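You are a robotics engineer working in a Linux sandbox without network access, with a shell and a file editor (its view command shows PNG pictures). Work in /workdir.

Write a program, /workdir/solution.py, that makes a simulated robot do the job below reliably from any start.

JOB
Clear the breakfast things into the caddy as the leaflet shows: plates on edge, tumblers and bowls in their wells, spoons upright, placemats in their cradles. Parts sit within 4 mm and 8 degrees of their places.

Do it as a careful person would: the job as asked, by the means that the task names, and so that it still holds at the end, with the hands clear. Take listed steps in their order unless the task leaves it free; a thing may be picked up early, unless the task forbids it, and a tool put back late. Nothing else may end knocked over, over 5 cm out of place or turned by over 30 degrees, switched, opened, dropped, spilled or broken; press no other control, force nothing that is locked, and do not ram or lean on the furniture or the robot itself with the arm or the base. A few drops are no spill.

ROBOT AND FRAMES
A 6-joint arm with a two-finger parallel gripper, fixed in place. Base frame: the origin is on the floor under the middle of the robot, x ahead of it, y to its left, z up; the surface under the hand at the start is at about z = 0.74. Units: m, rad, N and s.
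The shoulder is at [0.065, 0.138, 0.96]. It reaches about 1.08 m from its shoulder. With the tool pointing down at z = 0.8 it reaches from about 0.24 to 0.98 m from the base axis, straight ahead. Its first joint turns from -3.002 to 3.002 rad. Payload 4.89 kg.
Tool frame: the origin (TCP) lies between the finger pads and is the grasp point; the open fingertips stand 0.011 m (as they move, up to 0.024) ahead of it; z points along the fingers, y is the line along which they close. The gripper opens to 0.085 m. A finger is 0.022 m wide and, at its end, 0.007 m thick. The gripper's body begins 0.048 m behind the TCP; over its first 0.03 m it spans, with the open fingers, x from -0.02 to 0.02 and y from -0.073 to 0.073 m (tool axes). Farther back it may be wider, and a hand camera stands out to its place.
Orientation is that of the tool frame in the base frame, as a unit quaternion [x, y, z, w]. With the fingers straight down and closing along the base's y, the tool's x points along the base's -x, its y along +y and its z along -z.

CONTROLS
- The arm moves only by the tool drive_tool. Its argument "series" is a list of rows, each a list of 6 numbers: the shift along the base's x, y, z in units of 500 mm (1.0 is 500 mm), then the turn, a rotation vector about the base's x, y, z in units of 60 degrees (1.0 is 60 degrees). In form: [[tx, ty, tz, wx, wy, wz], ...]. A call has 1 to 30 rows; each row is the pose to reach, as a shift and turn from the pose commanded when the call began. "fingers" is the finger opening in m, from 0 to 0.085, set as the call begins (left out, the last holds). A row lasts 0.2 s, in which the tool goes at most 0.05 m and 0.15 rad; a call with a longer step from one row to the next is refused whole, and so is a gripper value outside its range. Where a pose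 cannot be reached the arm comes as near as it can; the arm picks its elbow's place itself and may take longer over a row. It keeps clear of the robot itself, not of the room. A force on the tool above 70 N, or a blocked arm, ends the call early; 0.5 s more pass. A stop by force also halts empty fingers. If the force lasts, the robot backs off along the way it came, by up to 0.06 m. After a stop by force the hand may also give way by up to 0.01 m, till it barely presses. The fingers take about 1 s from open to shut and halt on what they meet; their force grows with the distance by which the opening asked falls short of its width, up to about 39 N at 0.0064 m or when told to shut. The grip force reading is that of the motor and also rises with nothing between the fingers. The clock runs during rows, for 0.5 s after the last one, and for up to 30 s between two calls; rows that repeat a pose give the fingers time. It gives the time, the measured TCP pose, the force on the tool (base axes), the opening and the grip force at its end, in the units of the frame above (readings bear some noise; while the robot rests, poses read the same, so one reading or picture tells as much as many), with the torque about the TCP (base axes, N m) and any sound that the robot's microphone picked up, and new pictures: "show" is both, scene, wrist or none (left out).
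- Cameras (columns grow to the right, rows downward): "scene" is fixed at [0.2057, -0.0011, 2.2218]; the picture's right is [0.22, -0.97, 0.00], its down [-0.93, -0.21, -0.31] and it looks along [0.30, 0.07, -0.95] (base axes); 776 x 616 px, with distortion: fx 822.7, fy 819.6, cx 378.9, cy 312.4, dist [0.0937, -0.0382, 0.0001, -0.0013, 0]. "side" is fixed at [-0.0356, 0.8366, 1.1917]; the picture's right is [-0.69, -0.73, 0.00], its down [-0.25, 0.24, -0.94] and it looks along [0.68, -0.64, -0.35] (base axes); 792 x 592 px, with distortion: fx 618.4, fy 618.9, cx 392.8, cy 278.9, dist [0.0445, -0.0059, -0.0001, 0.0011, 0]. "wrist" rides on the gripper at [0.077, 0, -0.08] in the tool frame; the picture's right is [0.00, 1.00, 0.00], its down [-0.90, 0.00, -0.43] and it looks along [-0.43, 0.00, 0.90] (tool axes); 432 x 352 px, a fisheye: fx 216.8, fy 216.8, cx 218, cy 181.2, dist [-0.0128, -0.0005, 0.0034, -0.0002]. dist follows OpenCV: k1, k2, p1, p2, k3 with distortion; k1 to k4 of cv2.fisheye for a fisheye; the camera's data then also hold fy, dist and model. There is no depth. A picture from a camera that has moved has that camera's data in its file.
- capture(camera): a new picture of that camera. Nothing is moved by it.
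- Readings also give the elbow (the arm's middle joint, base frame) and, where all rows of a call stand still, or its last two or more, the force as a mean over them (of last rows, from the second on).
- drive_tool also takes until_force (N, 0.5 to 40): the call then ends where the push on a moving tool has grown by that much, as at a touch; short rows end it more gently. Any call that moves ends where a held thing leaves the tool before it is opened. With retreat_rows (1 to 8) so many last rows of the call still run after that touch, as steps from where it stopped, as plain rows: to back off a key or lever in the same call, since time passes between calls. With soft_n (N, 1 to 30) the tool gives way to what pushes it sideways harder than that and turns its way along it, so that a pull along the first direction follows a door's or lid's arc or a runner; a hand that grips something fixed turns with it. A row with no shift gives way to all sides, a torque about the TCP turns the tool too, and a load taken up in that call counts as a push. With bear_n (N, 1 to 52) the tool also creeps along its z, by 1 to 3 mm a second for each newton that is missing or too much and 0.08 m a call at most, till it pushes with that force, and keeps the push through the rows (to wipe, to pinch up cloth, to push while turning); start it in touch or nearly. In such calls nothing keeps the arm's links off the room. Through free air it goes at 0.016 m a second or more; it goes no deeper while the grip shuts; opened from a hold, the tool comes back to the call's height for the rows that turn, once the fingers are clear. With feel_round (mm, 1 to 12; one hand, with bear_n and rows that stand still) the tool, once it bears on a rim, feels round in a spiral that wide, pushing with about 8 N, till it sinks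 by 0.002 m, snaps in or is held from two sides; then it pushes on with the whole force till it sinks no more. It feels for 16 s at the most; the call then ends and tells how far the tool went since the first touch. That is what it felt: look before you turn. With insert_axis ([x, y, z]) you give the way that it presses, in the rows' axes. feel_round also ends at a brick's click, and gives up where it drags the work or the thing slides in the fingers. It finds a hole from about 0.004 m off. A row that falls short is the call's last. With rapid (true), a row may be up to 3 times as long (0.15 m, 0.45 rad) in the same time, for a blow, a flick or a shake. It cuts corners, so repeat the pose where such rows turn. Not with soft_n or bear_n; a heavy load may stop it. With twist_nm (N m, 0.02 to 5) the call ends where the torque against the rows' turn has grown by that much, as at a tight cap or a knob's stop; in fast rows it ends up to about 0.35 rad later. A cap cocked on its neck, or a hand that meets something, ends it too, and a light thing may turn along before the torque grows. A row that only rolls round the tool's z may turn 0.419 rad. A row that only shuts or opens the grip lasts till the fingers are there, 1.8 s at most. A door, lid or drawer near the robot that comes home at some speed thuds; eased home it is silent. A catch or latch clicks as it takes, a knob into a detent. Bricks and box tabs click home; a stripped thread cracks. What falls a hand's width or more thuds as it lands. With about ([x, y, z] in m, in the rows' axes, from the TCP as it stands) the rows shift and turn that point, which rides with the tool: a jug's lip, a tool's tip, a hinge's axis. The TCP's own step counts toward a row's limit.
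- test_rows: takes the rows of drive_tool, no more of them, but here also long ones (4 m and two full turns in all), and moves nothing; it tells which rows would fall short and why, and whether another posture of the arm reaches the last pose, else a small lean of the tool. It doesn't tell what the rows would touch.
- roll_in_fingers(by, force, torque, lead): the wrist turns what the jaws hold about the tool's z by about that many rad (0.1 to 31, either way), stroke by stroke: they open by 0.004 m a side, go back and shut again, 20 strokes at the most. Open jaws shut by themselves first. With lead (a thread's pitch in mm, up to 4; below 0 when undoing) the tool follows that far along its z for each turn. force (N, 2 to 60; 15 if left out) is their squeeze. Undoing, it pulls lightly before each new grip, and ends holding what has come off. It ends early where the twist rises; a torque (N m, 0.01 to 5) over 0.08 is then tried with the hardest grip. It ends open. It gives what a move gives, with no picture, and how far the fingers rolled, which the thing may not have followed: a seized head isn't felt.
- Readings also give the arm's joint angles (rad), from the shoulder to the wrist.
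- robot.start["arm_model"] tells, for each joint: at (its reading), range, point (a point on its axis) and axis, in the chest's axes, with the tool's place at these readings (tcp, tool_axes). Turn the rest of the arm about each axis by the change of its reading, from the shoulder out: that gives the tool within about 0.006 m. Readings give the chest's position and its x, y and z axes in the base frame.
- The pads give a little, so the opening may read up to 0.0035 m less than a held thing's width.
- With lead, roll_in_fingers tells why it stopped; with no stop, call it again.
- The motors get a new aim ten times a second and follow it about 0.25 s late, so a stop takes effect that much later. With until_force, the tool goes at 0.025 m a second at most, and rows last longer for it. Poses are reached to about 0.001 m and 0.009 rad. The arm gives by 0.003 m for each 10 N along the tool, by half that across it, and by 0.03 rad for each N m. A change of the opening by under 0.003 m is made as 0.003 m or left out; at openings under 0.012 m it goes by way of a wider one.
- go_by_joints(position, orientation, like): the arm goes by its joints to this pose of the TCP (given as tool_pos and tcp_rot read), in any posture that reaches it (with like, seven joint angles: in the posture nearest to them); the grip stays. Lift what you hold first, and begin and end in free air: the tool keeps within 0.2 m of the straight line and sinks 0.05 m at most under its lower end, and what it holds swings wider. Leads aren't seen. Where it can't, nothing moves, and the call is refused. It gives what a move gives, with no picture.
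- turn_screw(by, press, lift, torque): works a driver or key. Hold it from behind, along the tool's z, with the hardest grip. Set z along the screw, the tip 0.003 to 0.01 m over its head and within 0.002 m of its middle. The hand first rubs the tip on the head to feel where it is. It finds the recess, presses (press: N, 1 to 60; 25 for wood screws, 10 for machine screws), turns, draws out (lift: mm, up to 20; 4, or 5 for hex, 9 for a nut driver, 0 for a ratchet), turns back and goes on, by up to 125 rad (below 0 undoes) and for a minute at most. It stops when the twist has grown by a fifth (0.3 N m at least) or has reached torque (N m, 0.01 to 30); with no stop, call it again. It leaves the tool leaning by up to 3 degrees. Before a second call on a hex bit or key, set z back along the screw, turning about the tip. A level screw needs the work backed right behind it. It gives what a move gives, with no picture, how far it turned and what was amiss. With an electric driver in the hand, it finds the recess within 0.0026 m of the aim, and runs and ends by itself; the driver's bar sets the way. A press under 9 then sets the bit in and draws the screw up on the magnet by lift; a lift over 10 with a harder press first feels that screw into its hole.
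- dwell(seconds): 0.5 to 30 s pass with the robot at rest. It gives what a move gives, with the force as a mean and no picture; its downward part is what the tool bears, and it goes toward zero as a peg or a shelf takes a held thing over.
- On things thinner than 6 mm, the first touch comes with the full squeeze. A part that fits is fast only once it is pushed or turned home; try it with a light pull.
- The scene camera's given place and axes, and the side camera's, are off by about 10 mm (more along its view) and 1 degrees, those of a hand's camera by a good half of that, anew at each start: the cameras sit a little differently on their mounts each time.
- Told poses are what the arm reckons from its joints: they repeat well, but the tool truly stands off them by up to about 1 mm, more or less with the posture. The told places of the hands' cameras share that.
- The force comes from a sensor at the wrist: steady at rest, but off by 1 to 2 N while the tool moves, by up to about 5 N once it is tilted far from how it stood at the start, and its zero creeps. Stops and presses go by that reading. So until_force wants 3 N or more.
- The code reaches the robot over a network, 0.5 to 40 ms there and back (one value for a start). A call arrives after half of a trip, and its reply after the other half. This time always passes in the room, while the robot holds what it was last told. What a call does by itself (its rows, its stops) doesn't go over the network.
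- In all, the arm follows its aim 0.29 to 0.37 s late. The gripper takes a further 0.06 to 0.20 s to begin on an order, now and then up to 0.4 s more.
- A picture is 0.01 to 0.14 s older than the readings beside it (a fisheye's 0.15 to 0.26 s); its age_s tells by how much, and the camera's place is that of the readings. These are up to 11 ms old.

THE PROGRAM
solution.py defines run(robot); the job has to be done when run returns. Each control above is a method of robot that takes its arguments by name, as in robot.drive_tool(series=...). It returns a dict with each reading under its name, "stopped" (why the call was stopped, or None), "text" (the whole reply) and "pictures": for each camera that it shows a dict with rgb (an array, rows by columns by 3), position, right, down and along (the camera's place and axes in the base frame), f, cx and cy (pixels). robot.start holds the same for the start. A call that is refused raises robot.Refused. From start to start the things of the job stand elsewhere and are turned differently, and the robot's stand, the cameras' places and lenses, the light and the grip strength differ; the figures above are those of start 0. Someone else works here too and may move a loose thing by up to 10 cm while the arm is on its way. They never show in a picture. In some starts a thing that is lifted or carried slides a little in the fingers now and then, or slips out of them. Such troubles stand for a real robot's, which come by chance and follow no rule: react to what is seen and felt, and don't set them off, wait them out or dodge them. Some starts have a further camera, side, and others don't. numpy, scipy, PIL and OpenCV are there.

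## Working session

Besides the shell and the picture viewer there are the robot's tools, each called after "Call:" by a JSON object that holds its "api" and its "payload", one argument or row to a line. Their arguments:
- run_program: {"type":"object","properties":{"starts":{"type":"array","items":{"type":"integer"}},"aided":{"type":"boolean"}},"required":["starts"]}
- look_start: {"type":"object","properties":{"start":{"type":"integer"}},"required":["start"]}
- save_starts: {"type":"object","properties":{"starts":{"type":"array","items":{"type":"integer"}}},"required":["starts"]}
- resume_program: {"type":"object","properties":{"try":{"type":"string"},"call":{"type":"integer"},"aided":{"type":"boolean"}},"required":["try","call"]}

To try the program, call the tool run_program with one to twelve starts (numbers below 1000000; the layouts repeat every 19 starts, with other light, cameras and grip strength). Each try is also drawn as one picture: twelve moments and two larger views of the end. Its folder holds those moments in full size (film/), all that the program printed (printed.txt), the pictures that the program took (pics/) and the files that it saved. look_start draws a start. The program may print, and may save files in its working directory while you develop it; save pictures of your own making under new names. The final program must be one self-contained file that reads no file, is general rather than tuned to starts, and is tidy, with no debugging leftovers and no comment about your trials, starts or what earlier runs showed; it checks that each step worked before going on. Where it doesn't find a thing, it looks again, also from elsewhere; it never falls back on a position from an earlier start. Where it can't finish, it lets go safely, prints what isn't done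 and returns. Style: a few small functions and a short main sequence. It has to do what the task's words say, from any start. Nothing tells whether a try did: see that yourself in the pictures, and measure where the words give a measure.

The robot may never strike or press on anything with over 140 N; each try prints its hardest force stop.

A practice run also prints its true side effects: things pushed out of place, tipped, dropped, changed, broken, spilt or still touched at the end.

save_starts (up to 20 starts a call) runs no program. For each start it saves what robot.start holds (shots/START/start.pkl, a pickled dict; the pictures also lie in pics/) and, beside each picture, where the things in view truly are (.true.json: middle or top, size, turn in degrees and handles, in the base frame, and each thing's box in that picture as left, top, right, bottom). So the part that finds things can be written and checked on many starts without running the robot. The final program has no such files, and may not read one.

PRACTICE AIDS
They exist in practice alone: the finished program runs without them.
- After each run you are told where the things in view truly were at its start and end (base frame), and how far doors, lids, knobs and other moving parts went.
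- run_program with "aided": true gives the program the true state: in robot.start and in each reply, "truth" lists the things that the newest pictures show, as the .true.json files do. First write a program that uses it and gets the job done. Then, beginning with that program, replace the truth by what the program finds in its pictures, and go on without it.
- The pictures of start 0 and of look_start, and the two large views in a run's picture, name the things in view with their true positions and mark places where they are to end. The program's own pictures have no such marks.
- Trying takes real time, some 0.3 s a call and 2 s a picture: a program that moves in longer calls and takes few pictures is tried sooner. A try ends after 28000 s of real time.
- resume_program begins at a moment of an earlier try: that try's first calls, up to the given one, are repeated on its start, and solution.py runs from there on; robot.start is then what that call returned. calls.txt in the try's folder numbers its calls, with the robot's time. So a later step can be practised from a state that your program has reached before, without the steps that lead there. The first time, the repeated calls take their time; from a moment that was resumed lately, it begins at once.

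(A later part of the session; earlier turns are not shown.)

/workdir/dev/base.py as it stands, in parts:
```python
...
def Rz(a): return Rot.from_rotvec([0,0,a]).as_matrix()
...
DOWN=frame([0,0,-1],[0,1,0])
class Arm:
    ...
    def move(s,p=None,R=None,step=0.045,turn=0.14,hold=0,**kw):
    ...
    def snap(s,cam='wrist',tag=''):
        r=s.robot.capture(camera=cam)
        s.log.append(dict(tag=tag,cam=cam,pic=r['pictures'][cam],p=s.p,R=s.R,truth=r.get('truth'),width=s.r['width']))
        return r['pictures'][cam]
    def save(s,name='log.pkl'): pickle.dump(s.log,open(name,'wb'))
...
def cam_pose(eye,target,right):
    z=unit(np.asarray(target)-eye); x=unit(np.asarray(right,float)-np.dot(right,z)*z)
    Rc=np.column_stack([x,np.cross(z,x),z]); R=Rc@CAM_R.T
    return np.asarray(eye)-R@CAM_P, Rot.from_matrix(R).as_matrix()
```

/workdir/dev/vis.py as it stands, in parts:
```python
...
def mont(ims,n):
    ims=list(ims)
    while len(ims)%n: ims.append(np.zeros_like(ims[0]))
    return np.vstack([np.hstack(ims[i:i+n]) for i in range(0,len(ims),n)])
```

View /workdir/v/a.png

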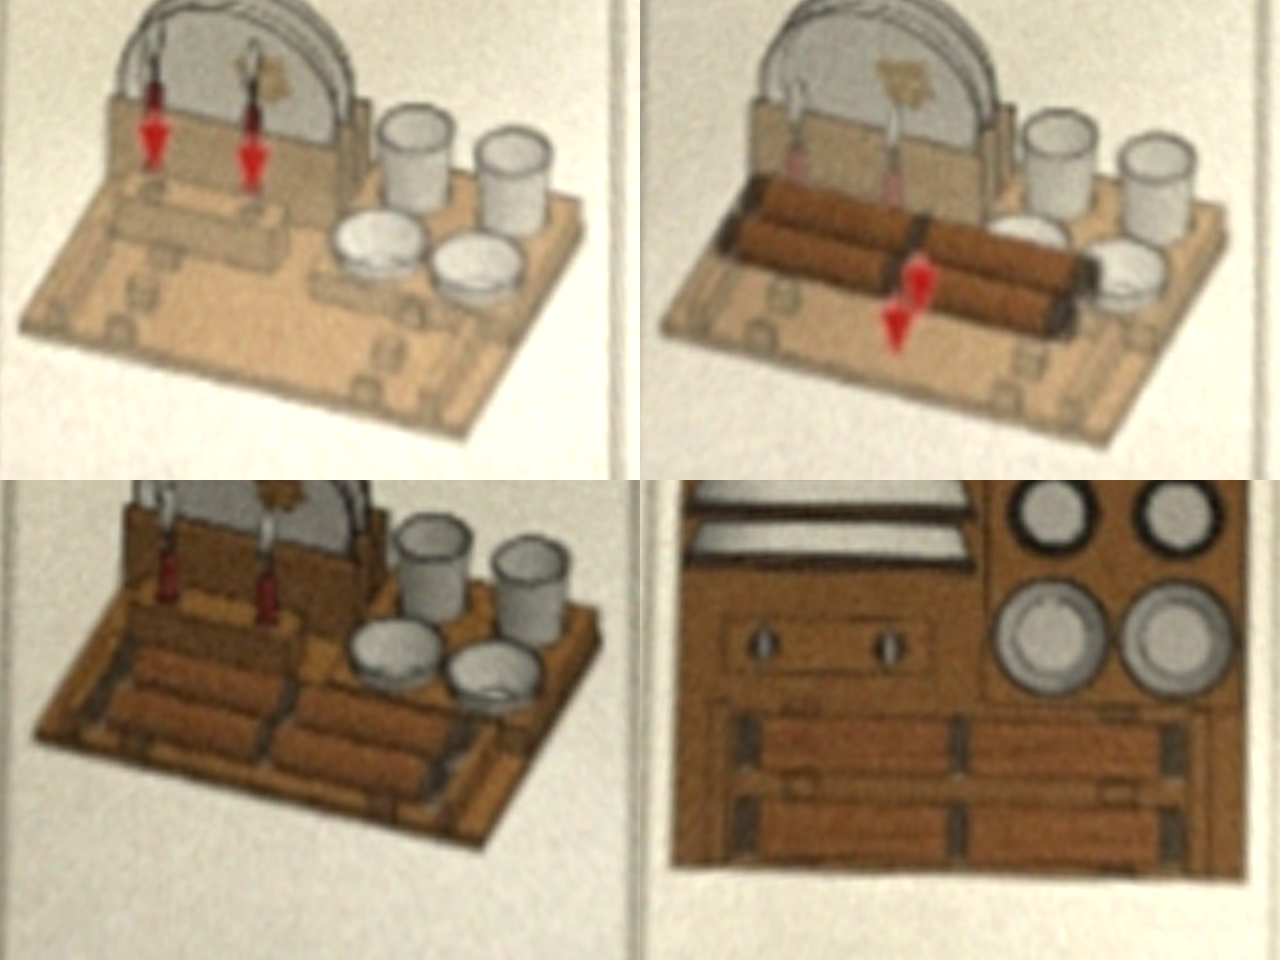

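View /workdir/v/b.png

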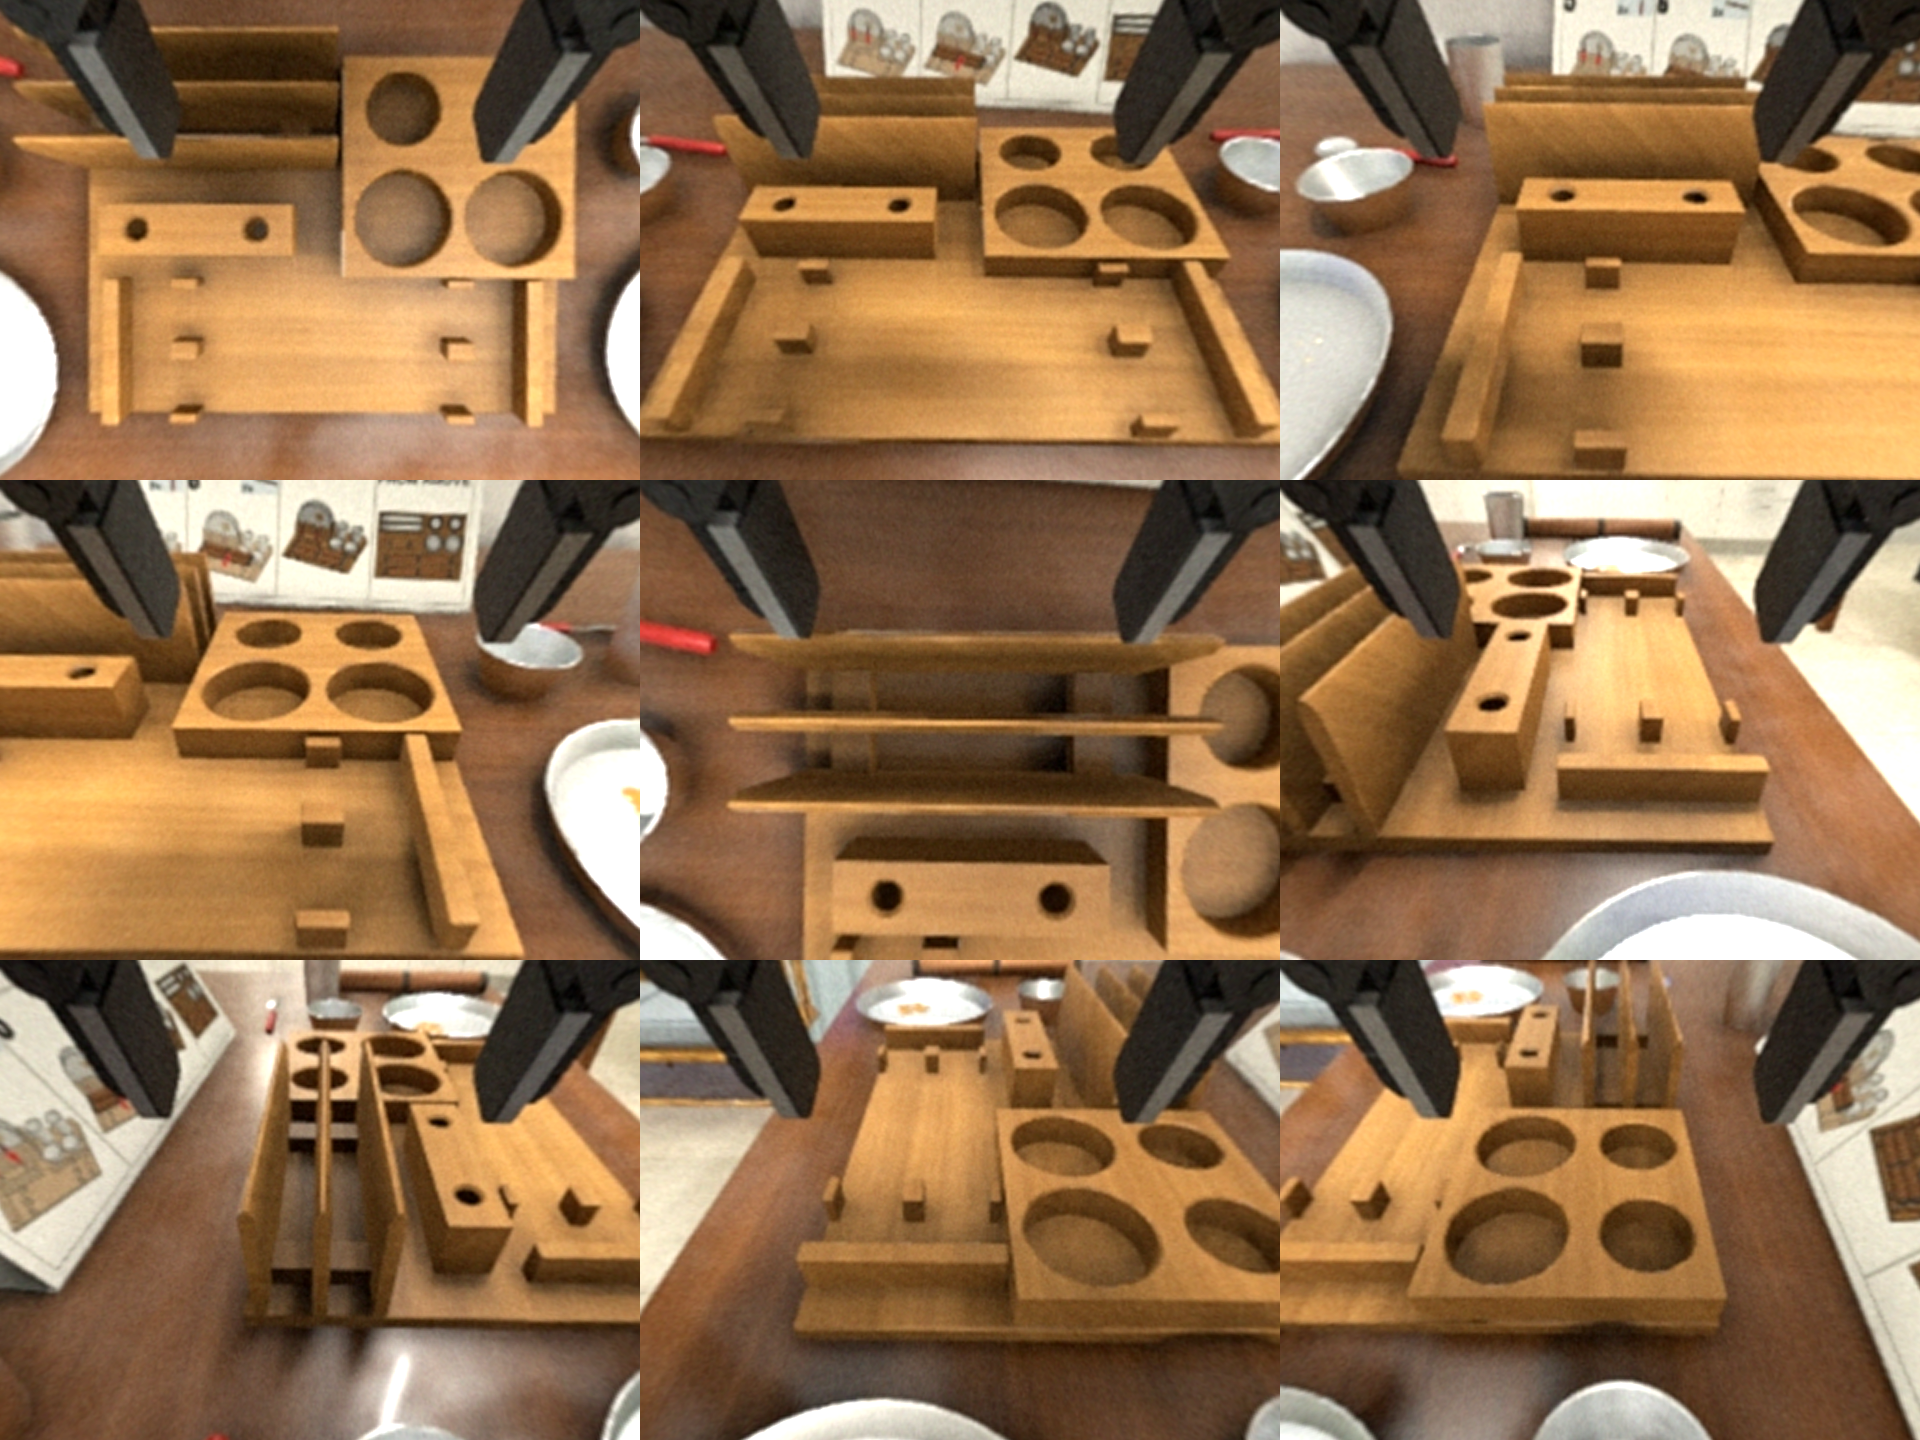

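```bash
cd /workdir; cat > dev/fitm.py <<'E'
import pickle, numpy as np, cv2
from scipy.spatial.transform import Rotation as Rot
from scipy.optimize import least_squares
from scipy.ndimage import map_coordinates
def rv(v): return Rot.from_rotvec(v).as_matrix()
def proj(pic,P,he=np.zeros(7)):
    Rc=np.column_stack([pic['right'],pic['down'],pic['along']])
    q=((P-pic['position'])@Rc-he[:3])@rv(he[3:6])
    r=np.hypot(q[...,0],q[...,1])+1e-12; th=np.arctan2(r,q[...,2]); k=pic['dist']
    s=th*(1+k[0]*th**2+k[1]*th**4+k[2]*th**6+k[3]*th**8)/r*(1+(he[6] if len(he)>6 else 0))
    return np.stack([pic['f']*s*q[...,0]+pic['cx'],pic['fy']*s*q[...,1]+pic['cy']],-1)
def samp(img,uv):
    return np.stack([map_coordinates(img[...,c],[uv[...,1],uv[...,0]],order=3,mode='nearest') for c in range(img.shape[2])],-1)
def search(img,uv,n,reach):
    s=np.arange(-reach-.5,reach+.51,.25)
    t=np.stack([-n[:,1],n[:,0]],-1)
    c=sum(samp(img,uv[:,None]+s[None,:,None]*n[:,None]+k*t[:,None]) for k in (-1.5,0,1.5))/3
    g=np.linalg.norm(c[:,4:]-c[:,:-4],axis=-1); s=s[2:-2]
    i=(g*np.exp(-.5*(s/reach)**2)).argmax(1); 
    ar=np.arange(len(i))
    for _ in range(3):
        i=np.clip(i,1,len(s)-2); i=i+np.argmax([g[ar,i-1],g[ar,i],g[ar,i+1]],0)-1
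    ok=(i>0)&(i<len(s)-1); i=np.clip(i,1,len(s)-2)
    a,b,c=g[ar,i-1],g[ar,i],g[ar,i+1]
    return s[i]+np.clip(.25*.5*(a-c)/(a-2*b+c-1e-9),-.25,.25), b*ok
def hidden(P,eye,boxes):
    d=eye-P; d=d/np.linalg.norm(d,axis=1,keepdims=True); d[np.abs(d)<1e-9]=1e-9
    lo=(boxes[None,:,0]+.3-P[:,None])/d[:,None]; hi=(boxes[None,:,1]-.3-P[:,None])/d[:,None]
    t0=np.minimum(lo,hi).max(2); t1=np.maximum(lo,hi).min(2)
    return ((t1>t0)&(t1>0)).any(1)
E
cat > dev/m1.py <<'E'
import sys; sys.path.insert(0,'dev')
from fitm import *; from vis import mont
L=[l for l in pickle.load(open('runs/002_start14/log.pkl','rb')) if l['tag']=='caddy']
D=dict(bz=8,wx0=15,wx1=180,wy0=-25,wy1=132.5,wz=33,tx0=57,tx1=136,ty=95,tr=26.5,bx0=57,bx1=136,by=17,br=34.5,
 sx0=-152,sx1=-20,sy0=-9,sy1=25,sz=48,hx0=-126,hx1=-46,hy=9,hr=8,dx0=-179,dx1=9,dy0=61,dy1=93,dy2=125,dt=2.5,dz=86,
 ex0=-160,ex1=-149,ex2=150,ex3=160,ey0=-132,ey1=-27,ez=28,px0=-111,px1=-93,px2=93,px3=111,py0=-132,py1=-127,py2=-87,py3=-77,py4=-33,py5=-28,pz=24,cx0=-149,cx1=-138,cx2=-33,cx3=-20,cz=22,wb=8.5)
keys=list(D)
def model(d):
    class o: pass
    o.__dict__; [setattr(o,k,v) for k,v in d.items()]
    B=[(-180,180,-132.5,132.5,0,o.bz),(o.wx0,o.wx1,o.wy0,o.wy1,o.bz,o.wz),(o.sx0,o.sx1,o.sy0,o.sy1,o.bz,o.sz),(o.ex0,o.ex1,o.ey0,o.ey1,o.bz,o.ez),(o.ex2,o.ex3,o.ey0,o.ey1,o.bz,o.ez)]
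    B+=[(o.dx0,o.dx1,y-o.dt,y+o.dt,o.bz,o.dz) for y in (o.dy0,o.dy1,o.dy2)]
    B+=[(*x,*y,o.bz,o.pz) for x in ((o.px0,o.px1),(o.px2,o.px3)) for y in ((o.py0,o.py1),(o.py2,o.py3),(o.py4,o.py5))]
    B+=[(*x,o.dy0,o.dy2,o.bz,o.cz) for x in ((o.cx0,o.cx1),(o.cx2,o.cx3))]
    C=[(o.tx0,o.ty,o.wz,o.tr),(o.tx1,o.ty,o.wz,o.tr),(o.bx0,o.by,o.wz,o.br),(o.bx1,o.by,o.wz,o.br),(o.hx0,o.hy,o.sz,o.hr),(o.hx1,o.hy,o.sz,o.hr)]
    return np.array(B,float).reshape(-1,3,2).transpose(0,2,1),np.array(C,float)
B0,C0=model(D)
idx=[];F=[];T=[]
for i,b in enumerate(B0):
    for ax in range(3):
        n=max(2,int((b[1,ax]-b[0,ax])/5))
        for u in (0,1):
            for v in (0,1):
                for k in range(n):
                    f=np.zeros(3); f[ax]=(k+.5)/n if n>2 else (k+1)/3; f[(ax+1)%3]=u; f[(ax+2)%3]=v
                    idx.append(i);F.append(f);T.append(np.eye(3)[ax])
idx=np.array(idx);F=np.array(F); a=np.linspace(0,2*np.pi,32,endpoint=False); ring=np.c_[np.cos(a),np.sin(a),0*a]
T=np.vstack([T]+[np.c_[-np.sin(a),np.cos(a),0*a]]*len(C0))
def pts(x):
    B,C=model(dict(zip(keys,x[10:])))
    return np.vstack([B[idx,0]*(1-F)+B[idx,1]*F]+[c[:3]+c[3]*ring for c in C]),B
def world(x,P): return P/1000@rv([0,0,x[2]/100]).T+[x[0]/1000,x[1]/1000,.74]
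def he(x): return np.r_[x[3:6]/1000,x[6:9]/100,x[9]/100]
x0=np.r_[658,70,-157.08,np.zeros(7),list(D.values())]; x=x0.copy()
imgs=[np.log(cv2.GaussianBlur(l['pic']['rgb'].astype(np.float32),(0,0),.6)+15) for l in L]
dark=np.median([l['pic']['rgb'].max(2) for l in L],0); fm=cv2.dilate(((np.max([l['pic']['rgb'][...,0] for l in L],0)<70)).astype(np.uint8),np.ones((13,13)))
for it,reach in enumerate([7,6,5,4,3,3,2,2,1.5,1.5]):
    P,B=pts(x); obs=[]
    for l,im in zip(L,imgs):
        pic=l['pic']; eye=((pic['position']-[x[0]/1000,x[1]/1000,.74])@rv([0,0,x[2]/100]))*1000
        uv=proj(pic,world(x,P),he(x)); t=proj(pic,world(x,P+T),he(x))-uv; n=np.c_[-t[:,1],t[:,0]]; n/=np.linalg.norm(n,axis=1,keepdims=True)
        ok=~hidden(P,eye,B)&(uv[:,0]>25)&(uv[:,0]<407)&(uv[:,1]>8)&(uv[:,1]<300)
        ok[ok]&=fm[uv[ok,1].astype(int),uv[ok,0].astype(int)]==0
        i=np.nonzero(ok)[0]; d,g=search(im,uv[i],n[i],reach); k=g>.08
        obs.append((pic,i[k],uv[i][k]+d[k,None]*n[i][k],n[i][k],np.minimum(g[k]/.25,1)))
    sig=np.r_[10,10,3,5,5,5,1,1,1,1 if it>3 else .001,np.ones(len(keys))*(2 if it>1 else .01)]
    def res(x):
        W=world(x,pts(x)[0]); return np.concatenate([((proj(p,W[i],he(x))-q)*n).sum(1)*w for p,i,q,n,w in obs]+[(x-x0)/sig*.5])
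    r=least_squares(res,x,loss='cauchy',f_scale=max(.3,reach/5),max_nfev=6); x=r.x
    print(it,len(r.fun),np.median(np.abs(r.fun)).round(3),x[:10].round(2))
print({k:round(float(v),1) for k,v in zip(keys,x[10:])})
np.save('dev/he14.npy',x[:10])
out=[]
for j in (0,2,6,8,9,12):
    p,i,q,n,w=obs[j]; im=cv2.resize(np.clip(p['rgb'][:,:,::-1]*1.6,0,255).astype(np.uint8),None,fx=2.5,fy=2.5,interpolation=cv2.INTER_CUBIC)
    for u in proj(p,world(x,pts(x)[0])[i],he(x)): cv2.circle(im,tuple(((u+.5)*2.5-.5).round().astype(int)),1,(255,255,0),-1)
    out.append(im[150:700,220:860][::-1,::-1])
cv2.imwrite('v/a.png',mont(out,3))
E
time python3 dev/m1.py
```

```text
0 12920 0.806 [ 6.5765e+02  6.8780e+01 -1.5699e+02  8.5000e-01  4.3000e-01  1.1100e+00
 -2.9000e-01  1.7000e-01 -1.0900e+00 -0.0000e+00]
1 13074 0.645 [ 6.5809e+02  6.8880e+01 -1.5682e+02  1.7000e-01  9.2000e-01  1.6100e+00
 -1.9000e-01  4.4000e-01 -1.2300e+00  0.0000e+00]
2 12885 0.496 [ 6.5837e+02  6.9080e+01 -1.5683e+02  1.2000e-01  1.0000e+00  1.8100e+00
 -1.8000e-01  4.6000e-01 -1.2400e+00 -0.0000e+00]
3 12586 0.429 [ 6.5830e+02  6.9110e+01 -1.5685e+02  2.6000e-01  9.3000e-01  1.6500e+00
 -2.2000e-01  4.4000e-01 -1.2600e+00 -0.0000e+00]
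4 12052 0.371 [ 6.5829e+02  6.9090e+01 -1.5685e+02  2.5000e-01  1.0100e+00  2.9800e+00
 -1.8000e-01  4.6000e-01 -1.2600e+00 -4.6000e-01]
5 11887 0.366 [ 6.5833e+02  6.9090e+01 -1.5685e+02  2.8000e-01  1.0500e+00  3.0700e+00
 -1.6000e-01  4.5000e-01 -1.2600e+00 -4.8000e-01]
6 11495 0.326 [ 6.5828e+02  6.9070e+01 -1.5685e+02  2.7000e-01  1.0300e+00  3.0700e+00
 -1.6000e-01  4.5000e-01 -1.2800e+00 -4.8000e-01]
7 11479 0.324 [ 6.5828e+02  6.9060e+01 -1.5685e+02  2.6000e-01  1.0300e+00  3.0700e+00
 -1.6000e-01  4.5000e-01 -1.2800e+00 -4.8000e-01]
8 10941 0.295 [ 6.5824e+02  6.9020e+01 -1.5684e+02  2.3000e-01  9.7000e-01  3.0800e+00
 -1.8000e-01  4.5000e-01 -1.2900e+00 -5.0000e-01]
9 10924 0.294 [ 6.5824e+02  6.9020e+01 -1.5684e+02  2.3000e-01  9.7000e-01  3.0800e+00
 -1.8000e-01  4.5000e-01 -1.2900e+00 -5.0000e-01]
{'bz': 10.9, 'wx0': 14.5, 'wx1': 180.2, 'wy0': -25.8, 'wy1': 130.7, 'wz': 33.6, 'tx0': 57.2, 'tx1': 136.0, 'ty': 93.9, 'tr': 25.7, 'bx0': 57.3, 'bx1': 136.0, 'by': 16.1, 'br': 33.8, 'sx0': -150.3, 'sx1': -20.2, 'sy0': -9.6, 'sy1': 24.4, 'sz': 49.8, 'hx0': -124.6, 'hx1': -45.0, 'hy': 7.2, 'hr': 6.4, 'dx0': -183.1, 'dx1': 12.6, 'dy0': 59.5, 'dy1': 91.2, 'dy2': 119.9, 'dt': 0.0, 'dz': 87.7, 'ex0': -156.8, 'ex1': -145.3, 'ex2': 145.6, 'ex3': 145.6, 'ey0': -131.0, 'ey1': -28.3, 'ez': 33.3, 'px0': -109.7, 'px1': -91.0, 'px2': 90.7, 'px3': 109.4, 'py0': -131.0, 'py1': -126.0, 'py2': -85.5, 'py3': -74.1, 'py4': -33.6, 'py5': -28.2, 'pz': 29.3, 'cx0': -150.0, 'cx1': -139.0, 'cx2': -30.7, 'cx3': -17.6, 'cz': 24.1, 'wb': 8.5}
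real	0m16.594s
user	0m25.825s
sys	0m0.292s
```

View /workdir/v/a.png

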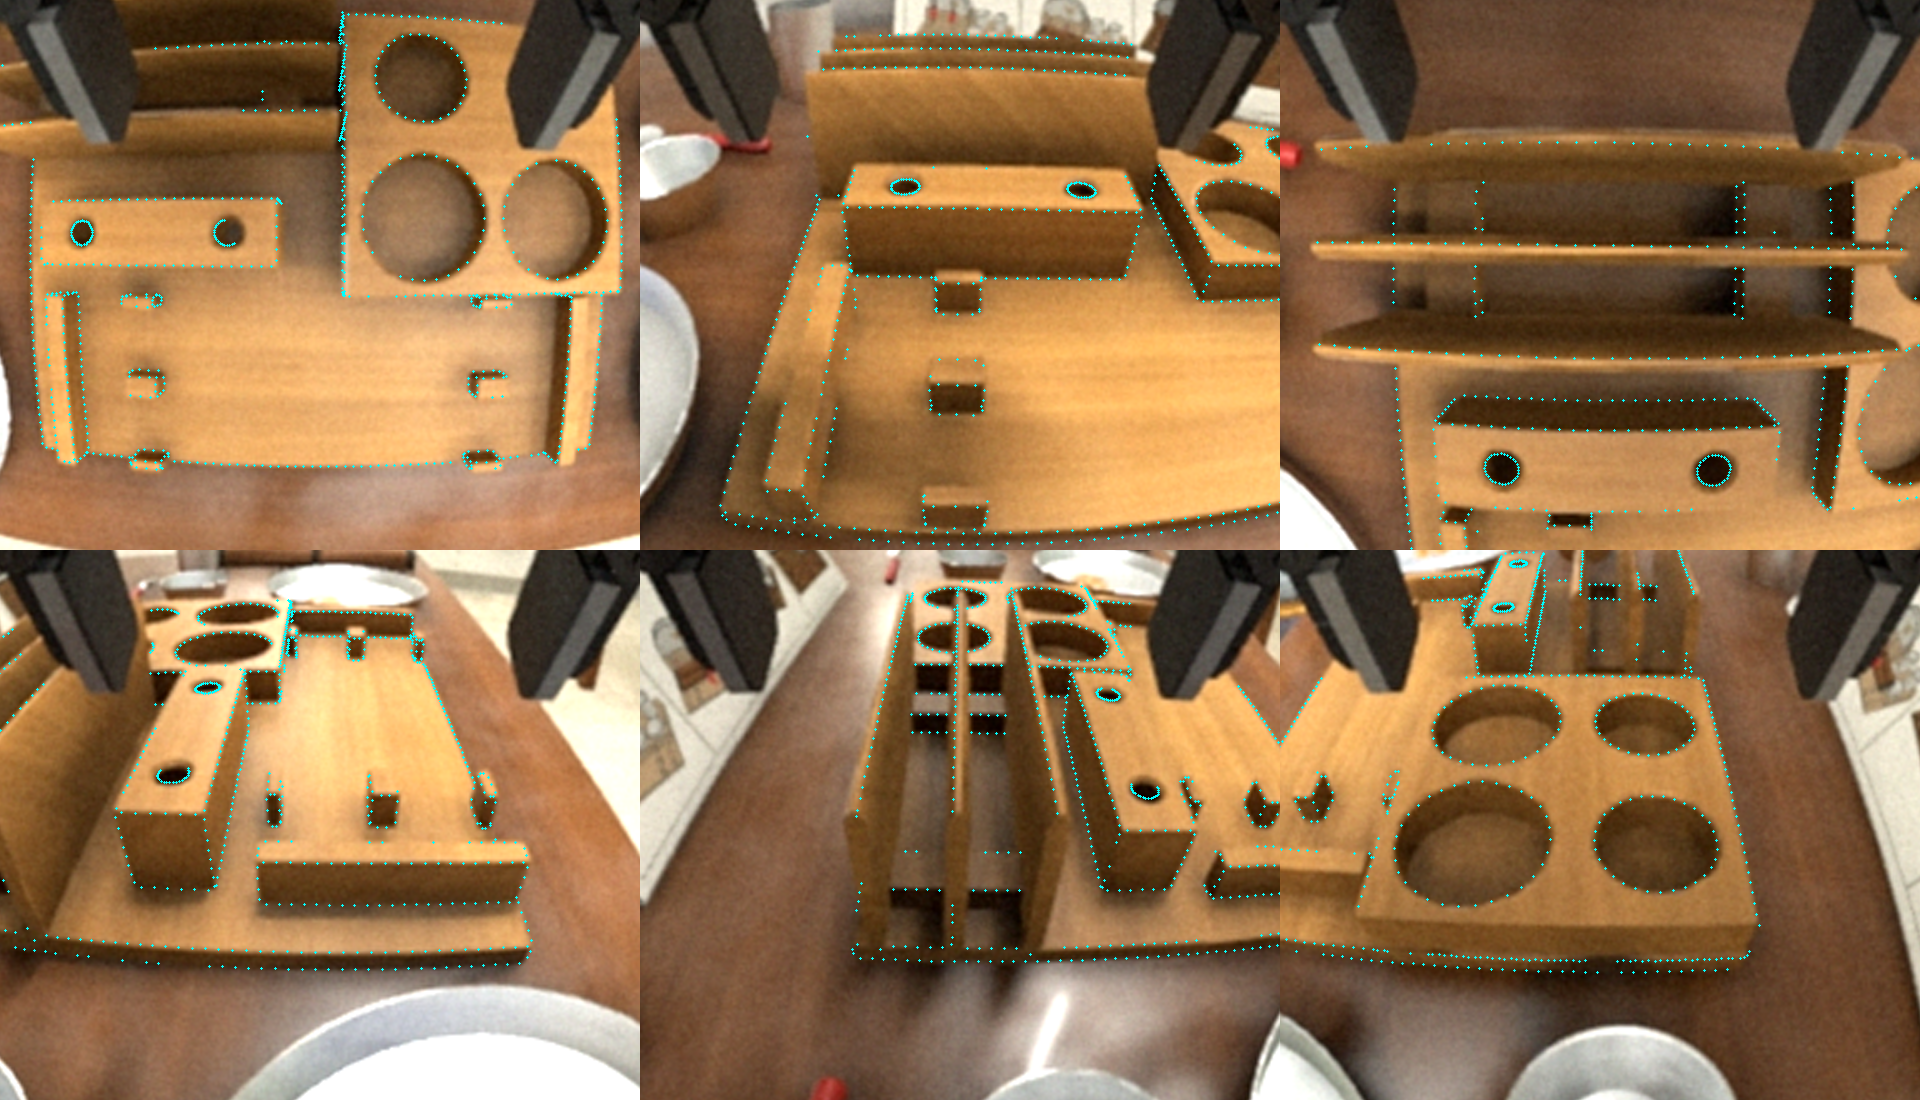

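```bash
cd /workdir; sed -e 's/imgs=\[np.log(cv2.GaussianBlur(l\[.pic.\]\[.rgb.\].astype(np.float32),(0,0),.6)+15)/imgs=[cv2.GaussianBlur(l["pic"]["rgb"].astype(np.float32),(0,0),.5)\/70/' \
 -e 's/^keys=list(D)/D.update({"bz": 10, "wx0": 14.5, "wx1": 180, "wy0": -25.8, "wy1": 130.7, "wz": 33.6, "tx0": 57.2, "tx1": 136.0, "ty": 93.9, "tr": 26, "bx0": 57.3, "bx1": 136.0, "by": 16.1, "br": 34, "sx0": -150.3, "sx1": -20.2, "sy0": -9.6, "sy1": 24.4, "sz": 49.8, "hx0": -124.6, "hx1": -45.0, "hy": 7.2, "hr": 6.8, "dx0": -180, "dx1": 10, "dy0": 58, "dy1": 90, "dy2": 122, "dt": 3, "dz": 80, "ex0": -156.8, "ex1": -145.3, "ex2": 145.6, "ex3": 157, "ey0": -131.0, "ey1": -28.3, "ez": 33.3, "px0": -109.7, "px1": -91.0, "px2": 90.7, "px3": 109.4, "py0": -131.0, "py1": -126.0, "py2": -85.5, "py3": -74.1, "py4": -33.6, "py5": -28.2, "pz": 29.3, "cx0": -150.0, "cx1": -139.0, "cx2": -30.7, "cx3": -19, "cz": 24.1,"y0":-131,"y1":133,"x1":180})\nkeys=list(D)/' \
 -e 's/B=\[(-180,180,-132.5,132.5,0,o.bz)/B=[(-o.x1,o.x1,o.y0,o.y1,0,o.bz)/' \
 -e 's/x0=np.r_\[658,70,-157.08,np.zeros(7)/x0=np.r_[658.2,69,-156.84,.2,1,1.8,-.18,.45,-1.28,0/' -e 's/\[7,6,5,4,3,3,2,2,1.5,1.5\]/[2,2,2,1.5,1.5,1.5,1.5]/' -e 's/1 if it>3 else .001/.001/' \
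 -e 's/^                    idx.append(i);/                    if 5<=i<=7 and f[2]==1: continue\n                    idx.append(i);/' dev/m1.py > dev/m2.py
cat >> dev/m2.py <<'E'
# end views of the dividers, rectified on the plane of their ends
from scipy.ndimage import map_coordinates
def plane(j,o,u,v,W,H,k):
    U,V=np.meshgrid(np.arange(W*k)/k,np.arange(H*k)/k); P=np.array(o)+U[...,None]*u+V[...,None]*v
    uv=proj(L[j]['pic'],world(x,P),he(x)).astype(np.float32)
    im=np.clip(cv2.remap(L[j]['pic']['rgb'][:,:,::-1],uv[...,0],uv[...,1],cv2.INTER_CUBIC)*2.2,0,255).astype(np.uint8)
    for a in range(0,W,10):
        for b in range(0,H,10): cv2.circle(im,(a*k,b*k),1,(255,255,0),-1)
    return im
cv2.imwrite('v/a.png',np.hstack([plane(9,(-180,140,100),np.array([0,-1,0]),np.array([0,0,-1]),100,100,6),plane(6,(-100,140,84),np.array([1,0,0]),np.array([0,-1,0]),30,100,6),plane(6,(-150,60,50),np.array([1,0,0]),np.array([0,-1,0]),50,100,6)]))
E
python3 dev/m2.py | tail -4
```

```text
 -1.3000e-01  4.9000e-01 -1.2500e+00 -0.0000e+00]
6 10086 0.27 [ 6.5813e+02  6.9250e+01 -1.5690e+02  2.6000e-01  1.1800e+00  1.6000e+00
 -1.3000e-01  4.8000e-01 -1.2400e+00 -0.0000e+00]
{'bz': 10.5, 'wx0': 14.9, 'wx1': 179.1, 'wy0': -25.5, 'wy1': 130.4, 'wz': 34.2, 'tx0': 57.6, 'tx1': 136.3, 'ty': 93.9, 'tr': 26.2, 'bx0': 57.6, 'bx1': 136.2, 'by': 16.1, 'br': 34.3, 'sx0': -150.2, 'sx1': -19.9, 'sy0': -9.6, 'sy1': 24.4, 'sz': 50.7, 'hx0': -124.0, 'hx1': -43.8, 'hy': 7.1, 'hr': 7.4, 'dx0': -180.2, 'dx1': 9.6, 'dy0': 58.4, 'dy1': 90.3, 'dy2': 122.1, 'dt': 3.8, 'dz': 80.0, 'ex0': -156.4, 'ex1': -145.2, 'ex2': 146.0, 'ex3': 156.9, 'ey0': -131.1, 'ey1': -28.2, 'ez': 33.8, 'px0': -109.6, 'px1': -90.4, 'px2': 90.7, 'px3': 109.9, 'py0': -131.2, 'py1': -125.6, 'py2': -85.6, 'py3': -73.8, 'py4': -33.7, 'py5':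 -27.9, 'pz': 30.1, 'cx0': -148.9, 'cx1': -139.0, 'cx2': -30.3, 'cx3': -9.1, 'cz': 24.7, 'wb': 8.5, 'y0': -132.2, 'y1': 131.7, 'x1': 179.9}
```

View /workdir/v/a.png

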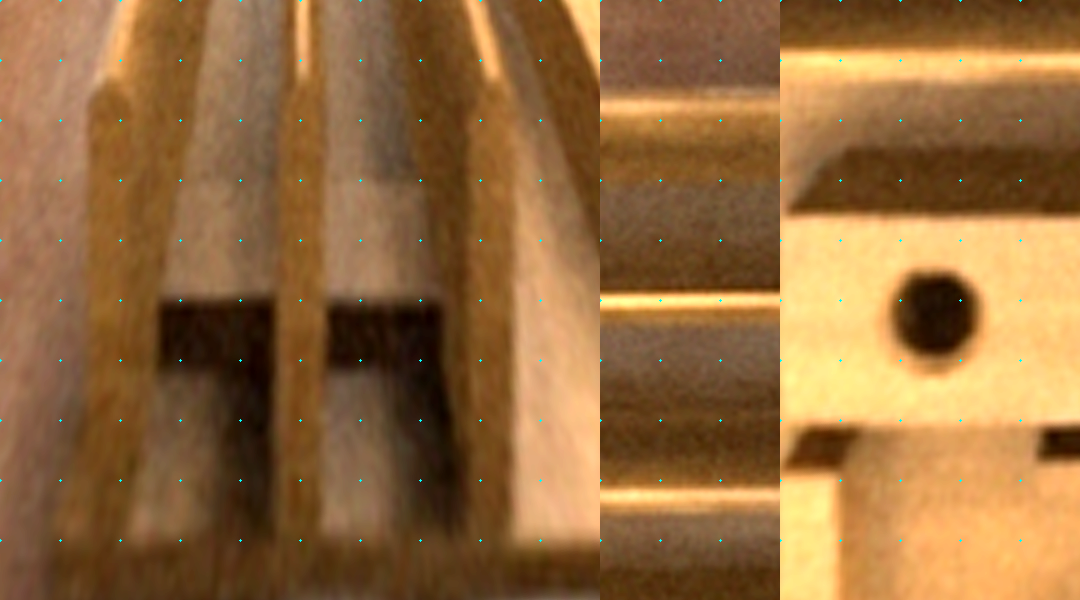

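```bash
cd /workdir; cat > dev/e2.py <<'E'
def run(robot):
    a=Arm(robot)
    def view(t,az,el,dist,tag,lift=0.0):
        t=np.array(t,float); az=np.radians(az); el=np.radians(el)
        d=np.array([np.cos(az)*np.cos(el),np.sin(az)*np.cos(el),-np.sin(el)])
        p,R=cam_pose(t-d*dist,t+[0,0,lift],[-np.sin(az),np.cos(az),0])
        a.move([a.p[0],a.p[1],max(a.p[2],0.96)])
        a.move([p[0],p[1],max(p[2],0.96)],R)
        r=a.move(p,R,hold=2)
        if r['stopped'] or np.linalg.norm(a.p-p)>.002: print(tag,r['stopped'],a.p-p)
        a.snap(tag=tag)
    view([.557,.36,.75],0,90,.2,'plate'); view([.557,.36,.75],0,8,.24,'plate',.01);view([.557,.36,.75],0,45,.2,'plate')
    view([.713,.348,.76],0,90,.15,'bowl'); view([.713,.348,.76],0,18,.15,'bowl',.02)
    view([.903,.305,.78],0,90,.19,'tumbler'); view([.903,.305,.78],0,22,.14,'tumbler',.02)
    view([.805,.378,.746],-11,90,.14,'spoon'); view([.805,.378,.746],-11,50,.14,'spoon')
    view([.663,.556,.757],60,90,.2,'mat'); view([.663,.556,.757],0,15,.24,'mat',.02)
    view([.825,-.261,.746],0,90,.14,'spoon')
    L=np.array([0.98,0.014,0.873]); yaw=np.radians(-4)
    n=Rz(yaw)@np.array([-0.85,0,0.53]); up=Rz(yaw)@np.array([0.53,0,0.85]); left=Rz(yaw)@np.array([0,1,0])
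    a.move([a.p[0],a.p[1],1.0])
    a.move([.8,0,1.0],DOWN)
    for u,v in ((.12,-.03),(.16,-.08),(-.02,-.08),(-.13,-.09)):
        t=L+left*u+up*v
        p,R=cam_pose(t+n*0.115+up*0.02,t+up*0.045,left)
        a.move(p,R,hold=2)
        for k in range(4): a.snap(tag='leaf')
    a.move([.8,0,1.0]); a.move([0.4,0.45,1.0],Rz(np.radians(45))@DOWN)
    for w in (.085,.04,0): a.move(fingers=w,hold=5); a.snap('side','grip'); a.snap('wrist','grip')
    a.move(R=Rz(np.radians(-45))@DOWN,hold=2); a.snap('side','grip')
    a.save()
E
cat dev/base.py dev/e2.py > solution.py
```

```text
(no output)
```

Call:
{"api": "run_program", "payload": {
  "starts": [14]
}}

```text
start 14: the program ran to its end; ended at 89 s after 83 calls; force stops 0; side effects: none; picture: runs/003_start14/film.png
truly, at the start (base frame, m): clearing caddy middle [0.658, 0.07, 0.784], turned -90.0 degrees; breakfast plate middle [0.557, 0.36, 0.75], turned 90.0 degrees; steel curry bowl middle [0.713, 0.348, 0.759], turned -85.0 degrees; steel tumbler middle [0.903, 0.305, 0.782], turned -118.0 degrees; breakfast spoon middle [0.805, 0.378, 0.746], turned 79.0 degrees; rolled placemat middle [0.663, 0.556, 0.757], turned 0.0 degrees; breakfast plate middle [0.575, -0.235, 0.75], turned -20.0 degrees; steel curry bowl middle [0.735, -0.185, 0.759], turned -90.0 degrees; steel tumbler middle [0.753, -0.293, 0.782], turned -89.0 degrees; breakfast spoon middle [0.825, -0.261, 0.746], turned -88.0 degrees; rolled placemat middle [0.61, -0.408, 0.757], turned 1.0 degrees; leaflet middle [0.98, 0.014, 0.873], turned -94.0 degrees
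truly, at the end (base frame, m): clearing caddy middle [0.658, 0.07, 0.784], turned -90.0 degrees; breakfast plate middle [0.557, 0.36, 0.75], turned 90.0 degrees; steel curry bowl middle [0.713, 0.348, 0.759], turned -85.0 degrees; steel tumbler middle [0.903, 0.305, 0.782], turned -118.0 degrees; breakfast spoon middle [0.805, 0.378, 0.746], turned 79.0 degrees; rolled placemat middle [0.663, 0.556, 0.757], turned 0.0 degrees; breakfast plate middle [0.575, -0.235, 0.75], turned -20.0 degrees; steel curry bowl middle [0.735, -0.185, 0.759], turned -90.0 degrees; steel tumbler middle [0.753, -0.293, 0.782], turned -89.0 degrees; breakfast spoon middle [0.825, -0.261, 0.746], turned -88.0 degrees; rolled placemat middle [0.61, -0.408, 0.757], turned 1.0 degrees
tumbler None [-0.067455   0.0105     0.0931269]
spoon None [ 0.0056909  -0.01399211  0.1418269 ]
mat None [ 0.0404225  -0.07184512  0.0978269 ]
spoon None [-0.018955   0.0418     0.1249269]
```

```bash
cd /workdir; cat > dev/m3.py <<'E'
import sys; sys.path.insert(0,'dev')
from fitm import *; from vis import mont
L=pickle.load(open('runs/003_start14/log.pkl','rb'))
x=np.load('dev/he14.npy'); HE=np.r_[x[3:6]/1000,x[6:9]/100,0]
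def plane(l,o,u,v,W,H,k,gain=1.5,grid=10):
    U,V=np.meshgrid(np.arange(W*k)/k-W/2,np.arange(H*k)/k-H/2); P=np.array(o)+(U[...,None]*np.array(u)+V[...,None]*np.array(v))/1000
    uv=proj(l['pic'],P,HE).astype(np.float32)
    im=np.clip(cv2.remap(l['pic']['rgb'][:,:,::-1],uv[...,0],uv[...,1],cv2.INTER_CUBIC)*gain,0,255).astype(np.uint8)
    if grid:
      for a in range(-200,200,grid):
        for b in range(-200,200,grid): cv2.circle(im,(int((a+W/2)*k),int((b+H/2)*k)),1 if a or b else 3,(255,255,0),-1)
    return im
if __name__=='__main__':
  A=[plane(L[1],(.557,.36,.75),(0,-1,0),(0,0,-1),200,60,6)]
  A.append(np.hstack([plane(L[4],(.713,.348,.76),(0,-1,0),(0,0,-1),100,110,6),plane(L[6],(.903,.305,.78),(0,-1,0),(0,0,-1),100,110,6)]))
  c,s=np.cos(np.radians(79)),np.sin(np.radians(79))
  A.append(plane(L[8],(.805,.378,.746),(-c,-s,0),(-s,c,0),200,40,6))
  A.append(plane(L[7],(.805,.378,.746),(-c,-s,0),(-s,c,0),200,40,6))
  cv2.imwrite('v/a.png',np.vstack(A))
  lf=[l for l in L if l['tag']=='leaf']; ims=[]
  for i in range(4):
    m=np.mean([l['pic']['rgb'][:,:,::-1] for l in lf[4*i:4*i+4]],0).astype(np.float32)
    m=m+1.5*(m-cv2.GaussianBlur(m,(0,0),1.5))
    ims.append(np.clip(cv2.resize(m[10:230,100:340],None,fx=3,fy=3,interpolation=cv2.INTER_CUBIC)[::-1,::-1]*1.6,0,255).astype(np.uint8))
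  cv2.imwrite('v/b.png',mont(ims,2))
E
python3 dev/m3.py
```

```text
(no output)
```

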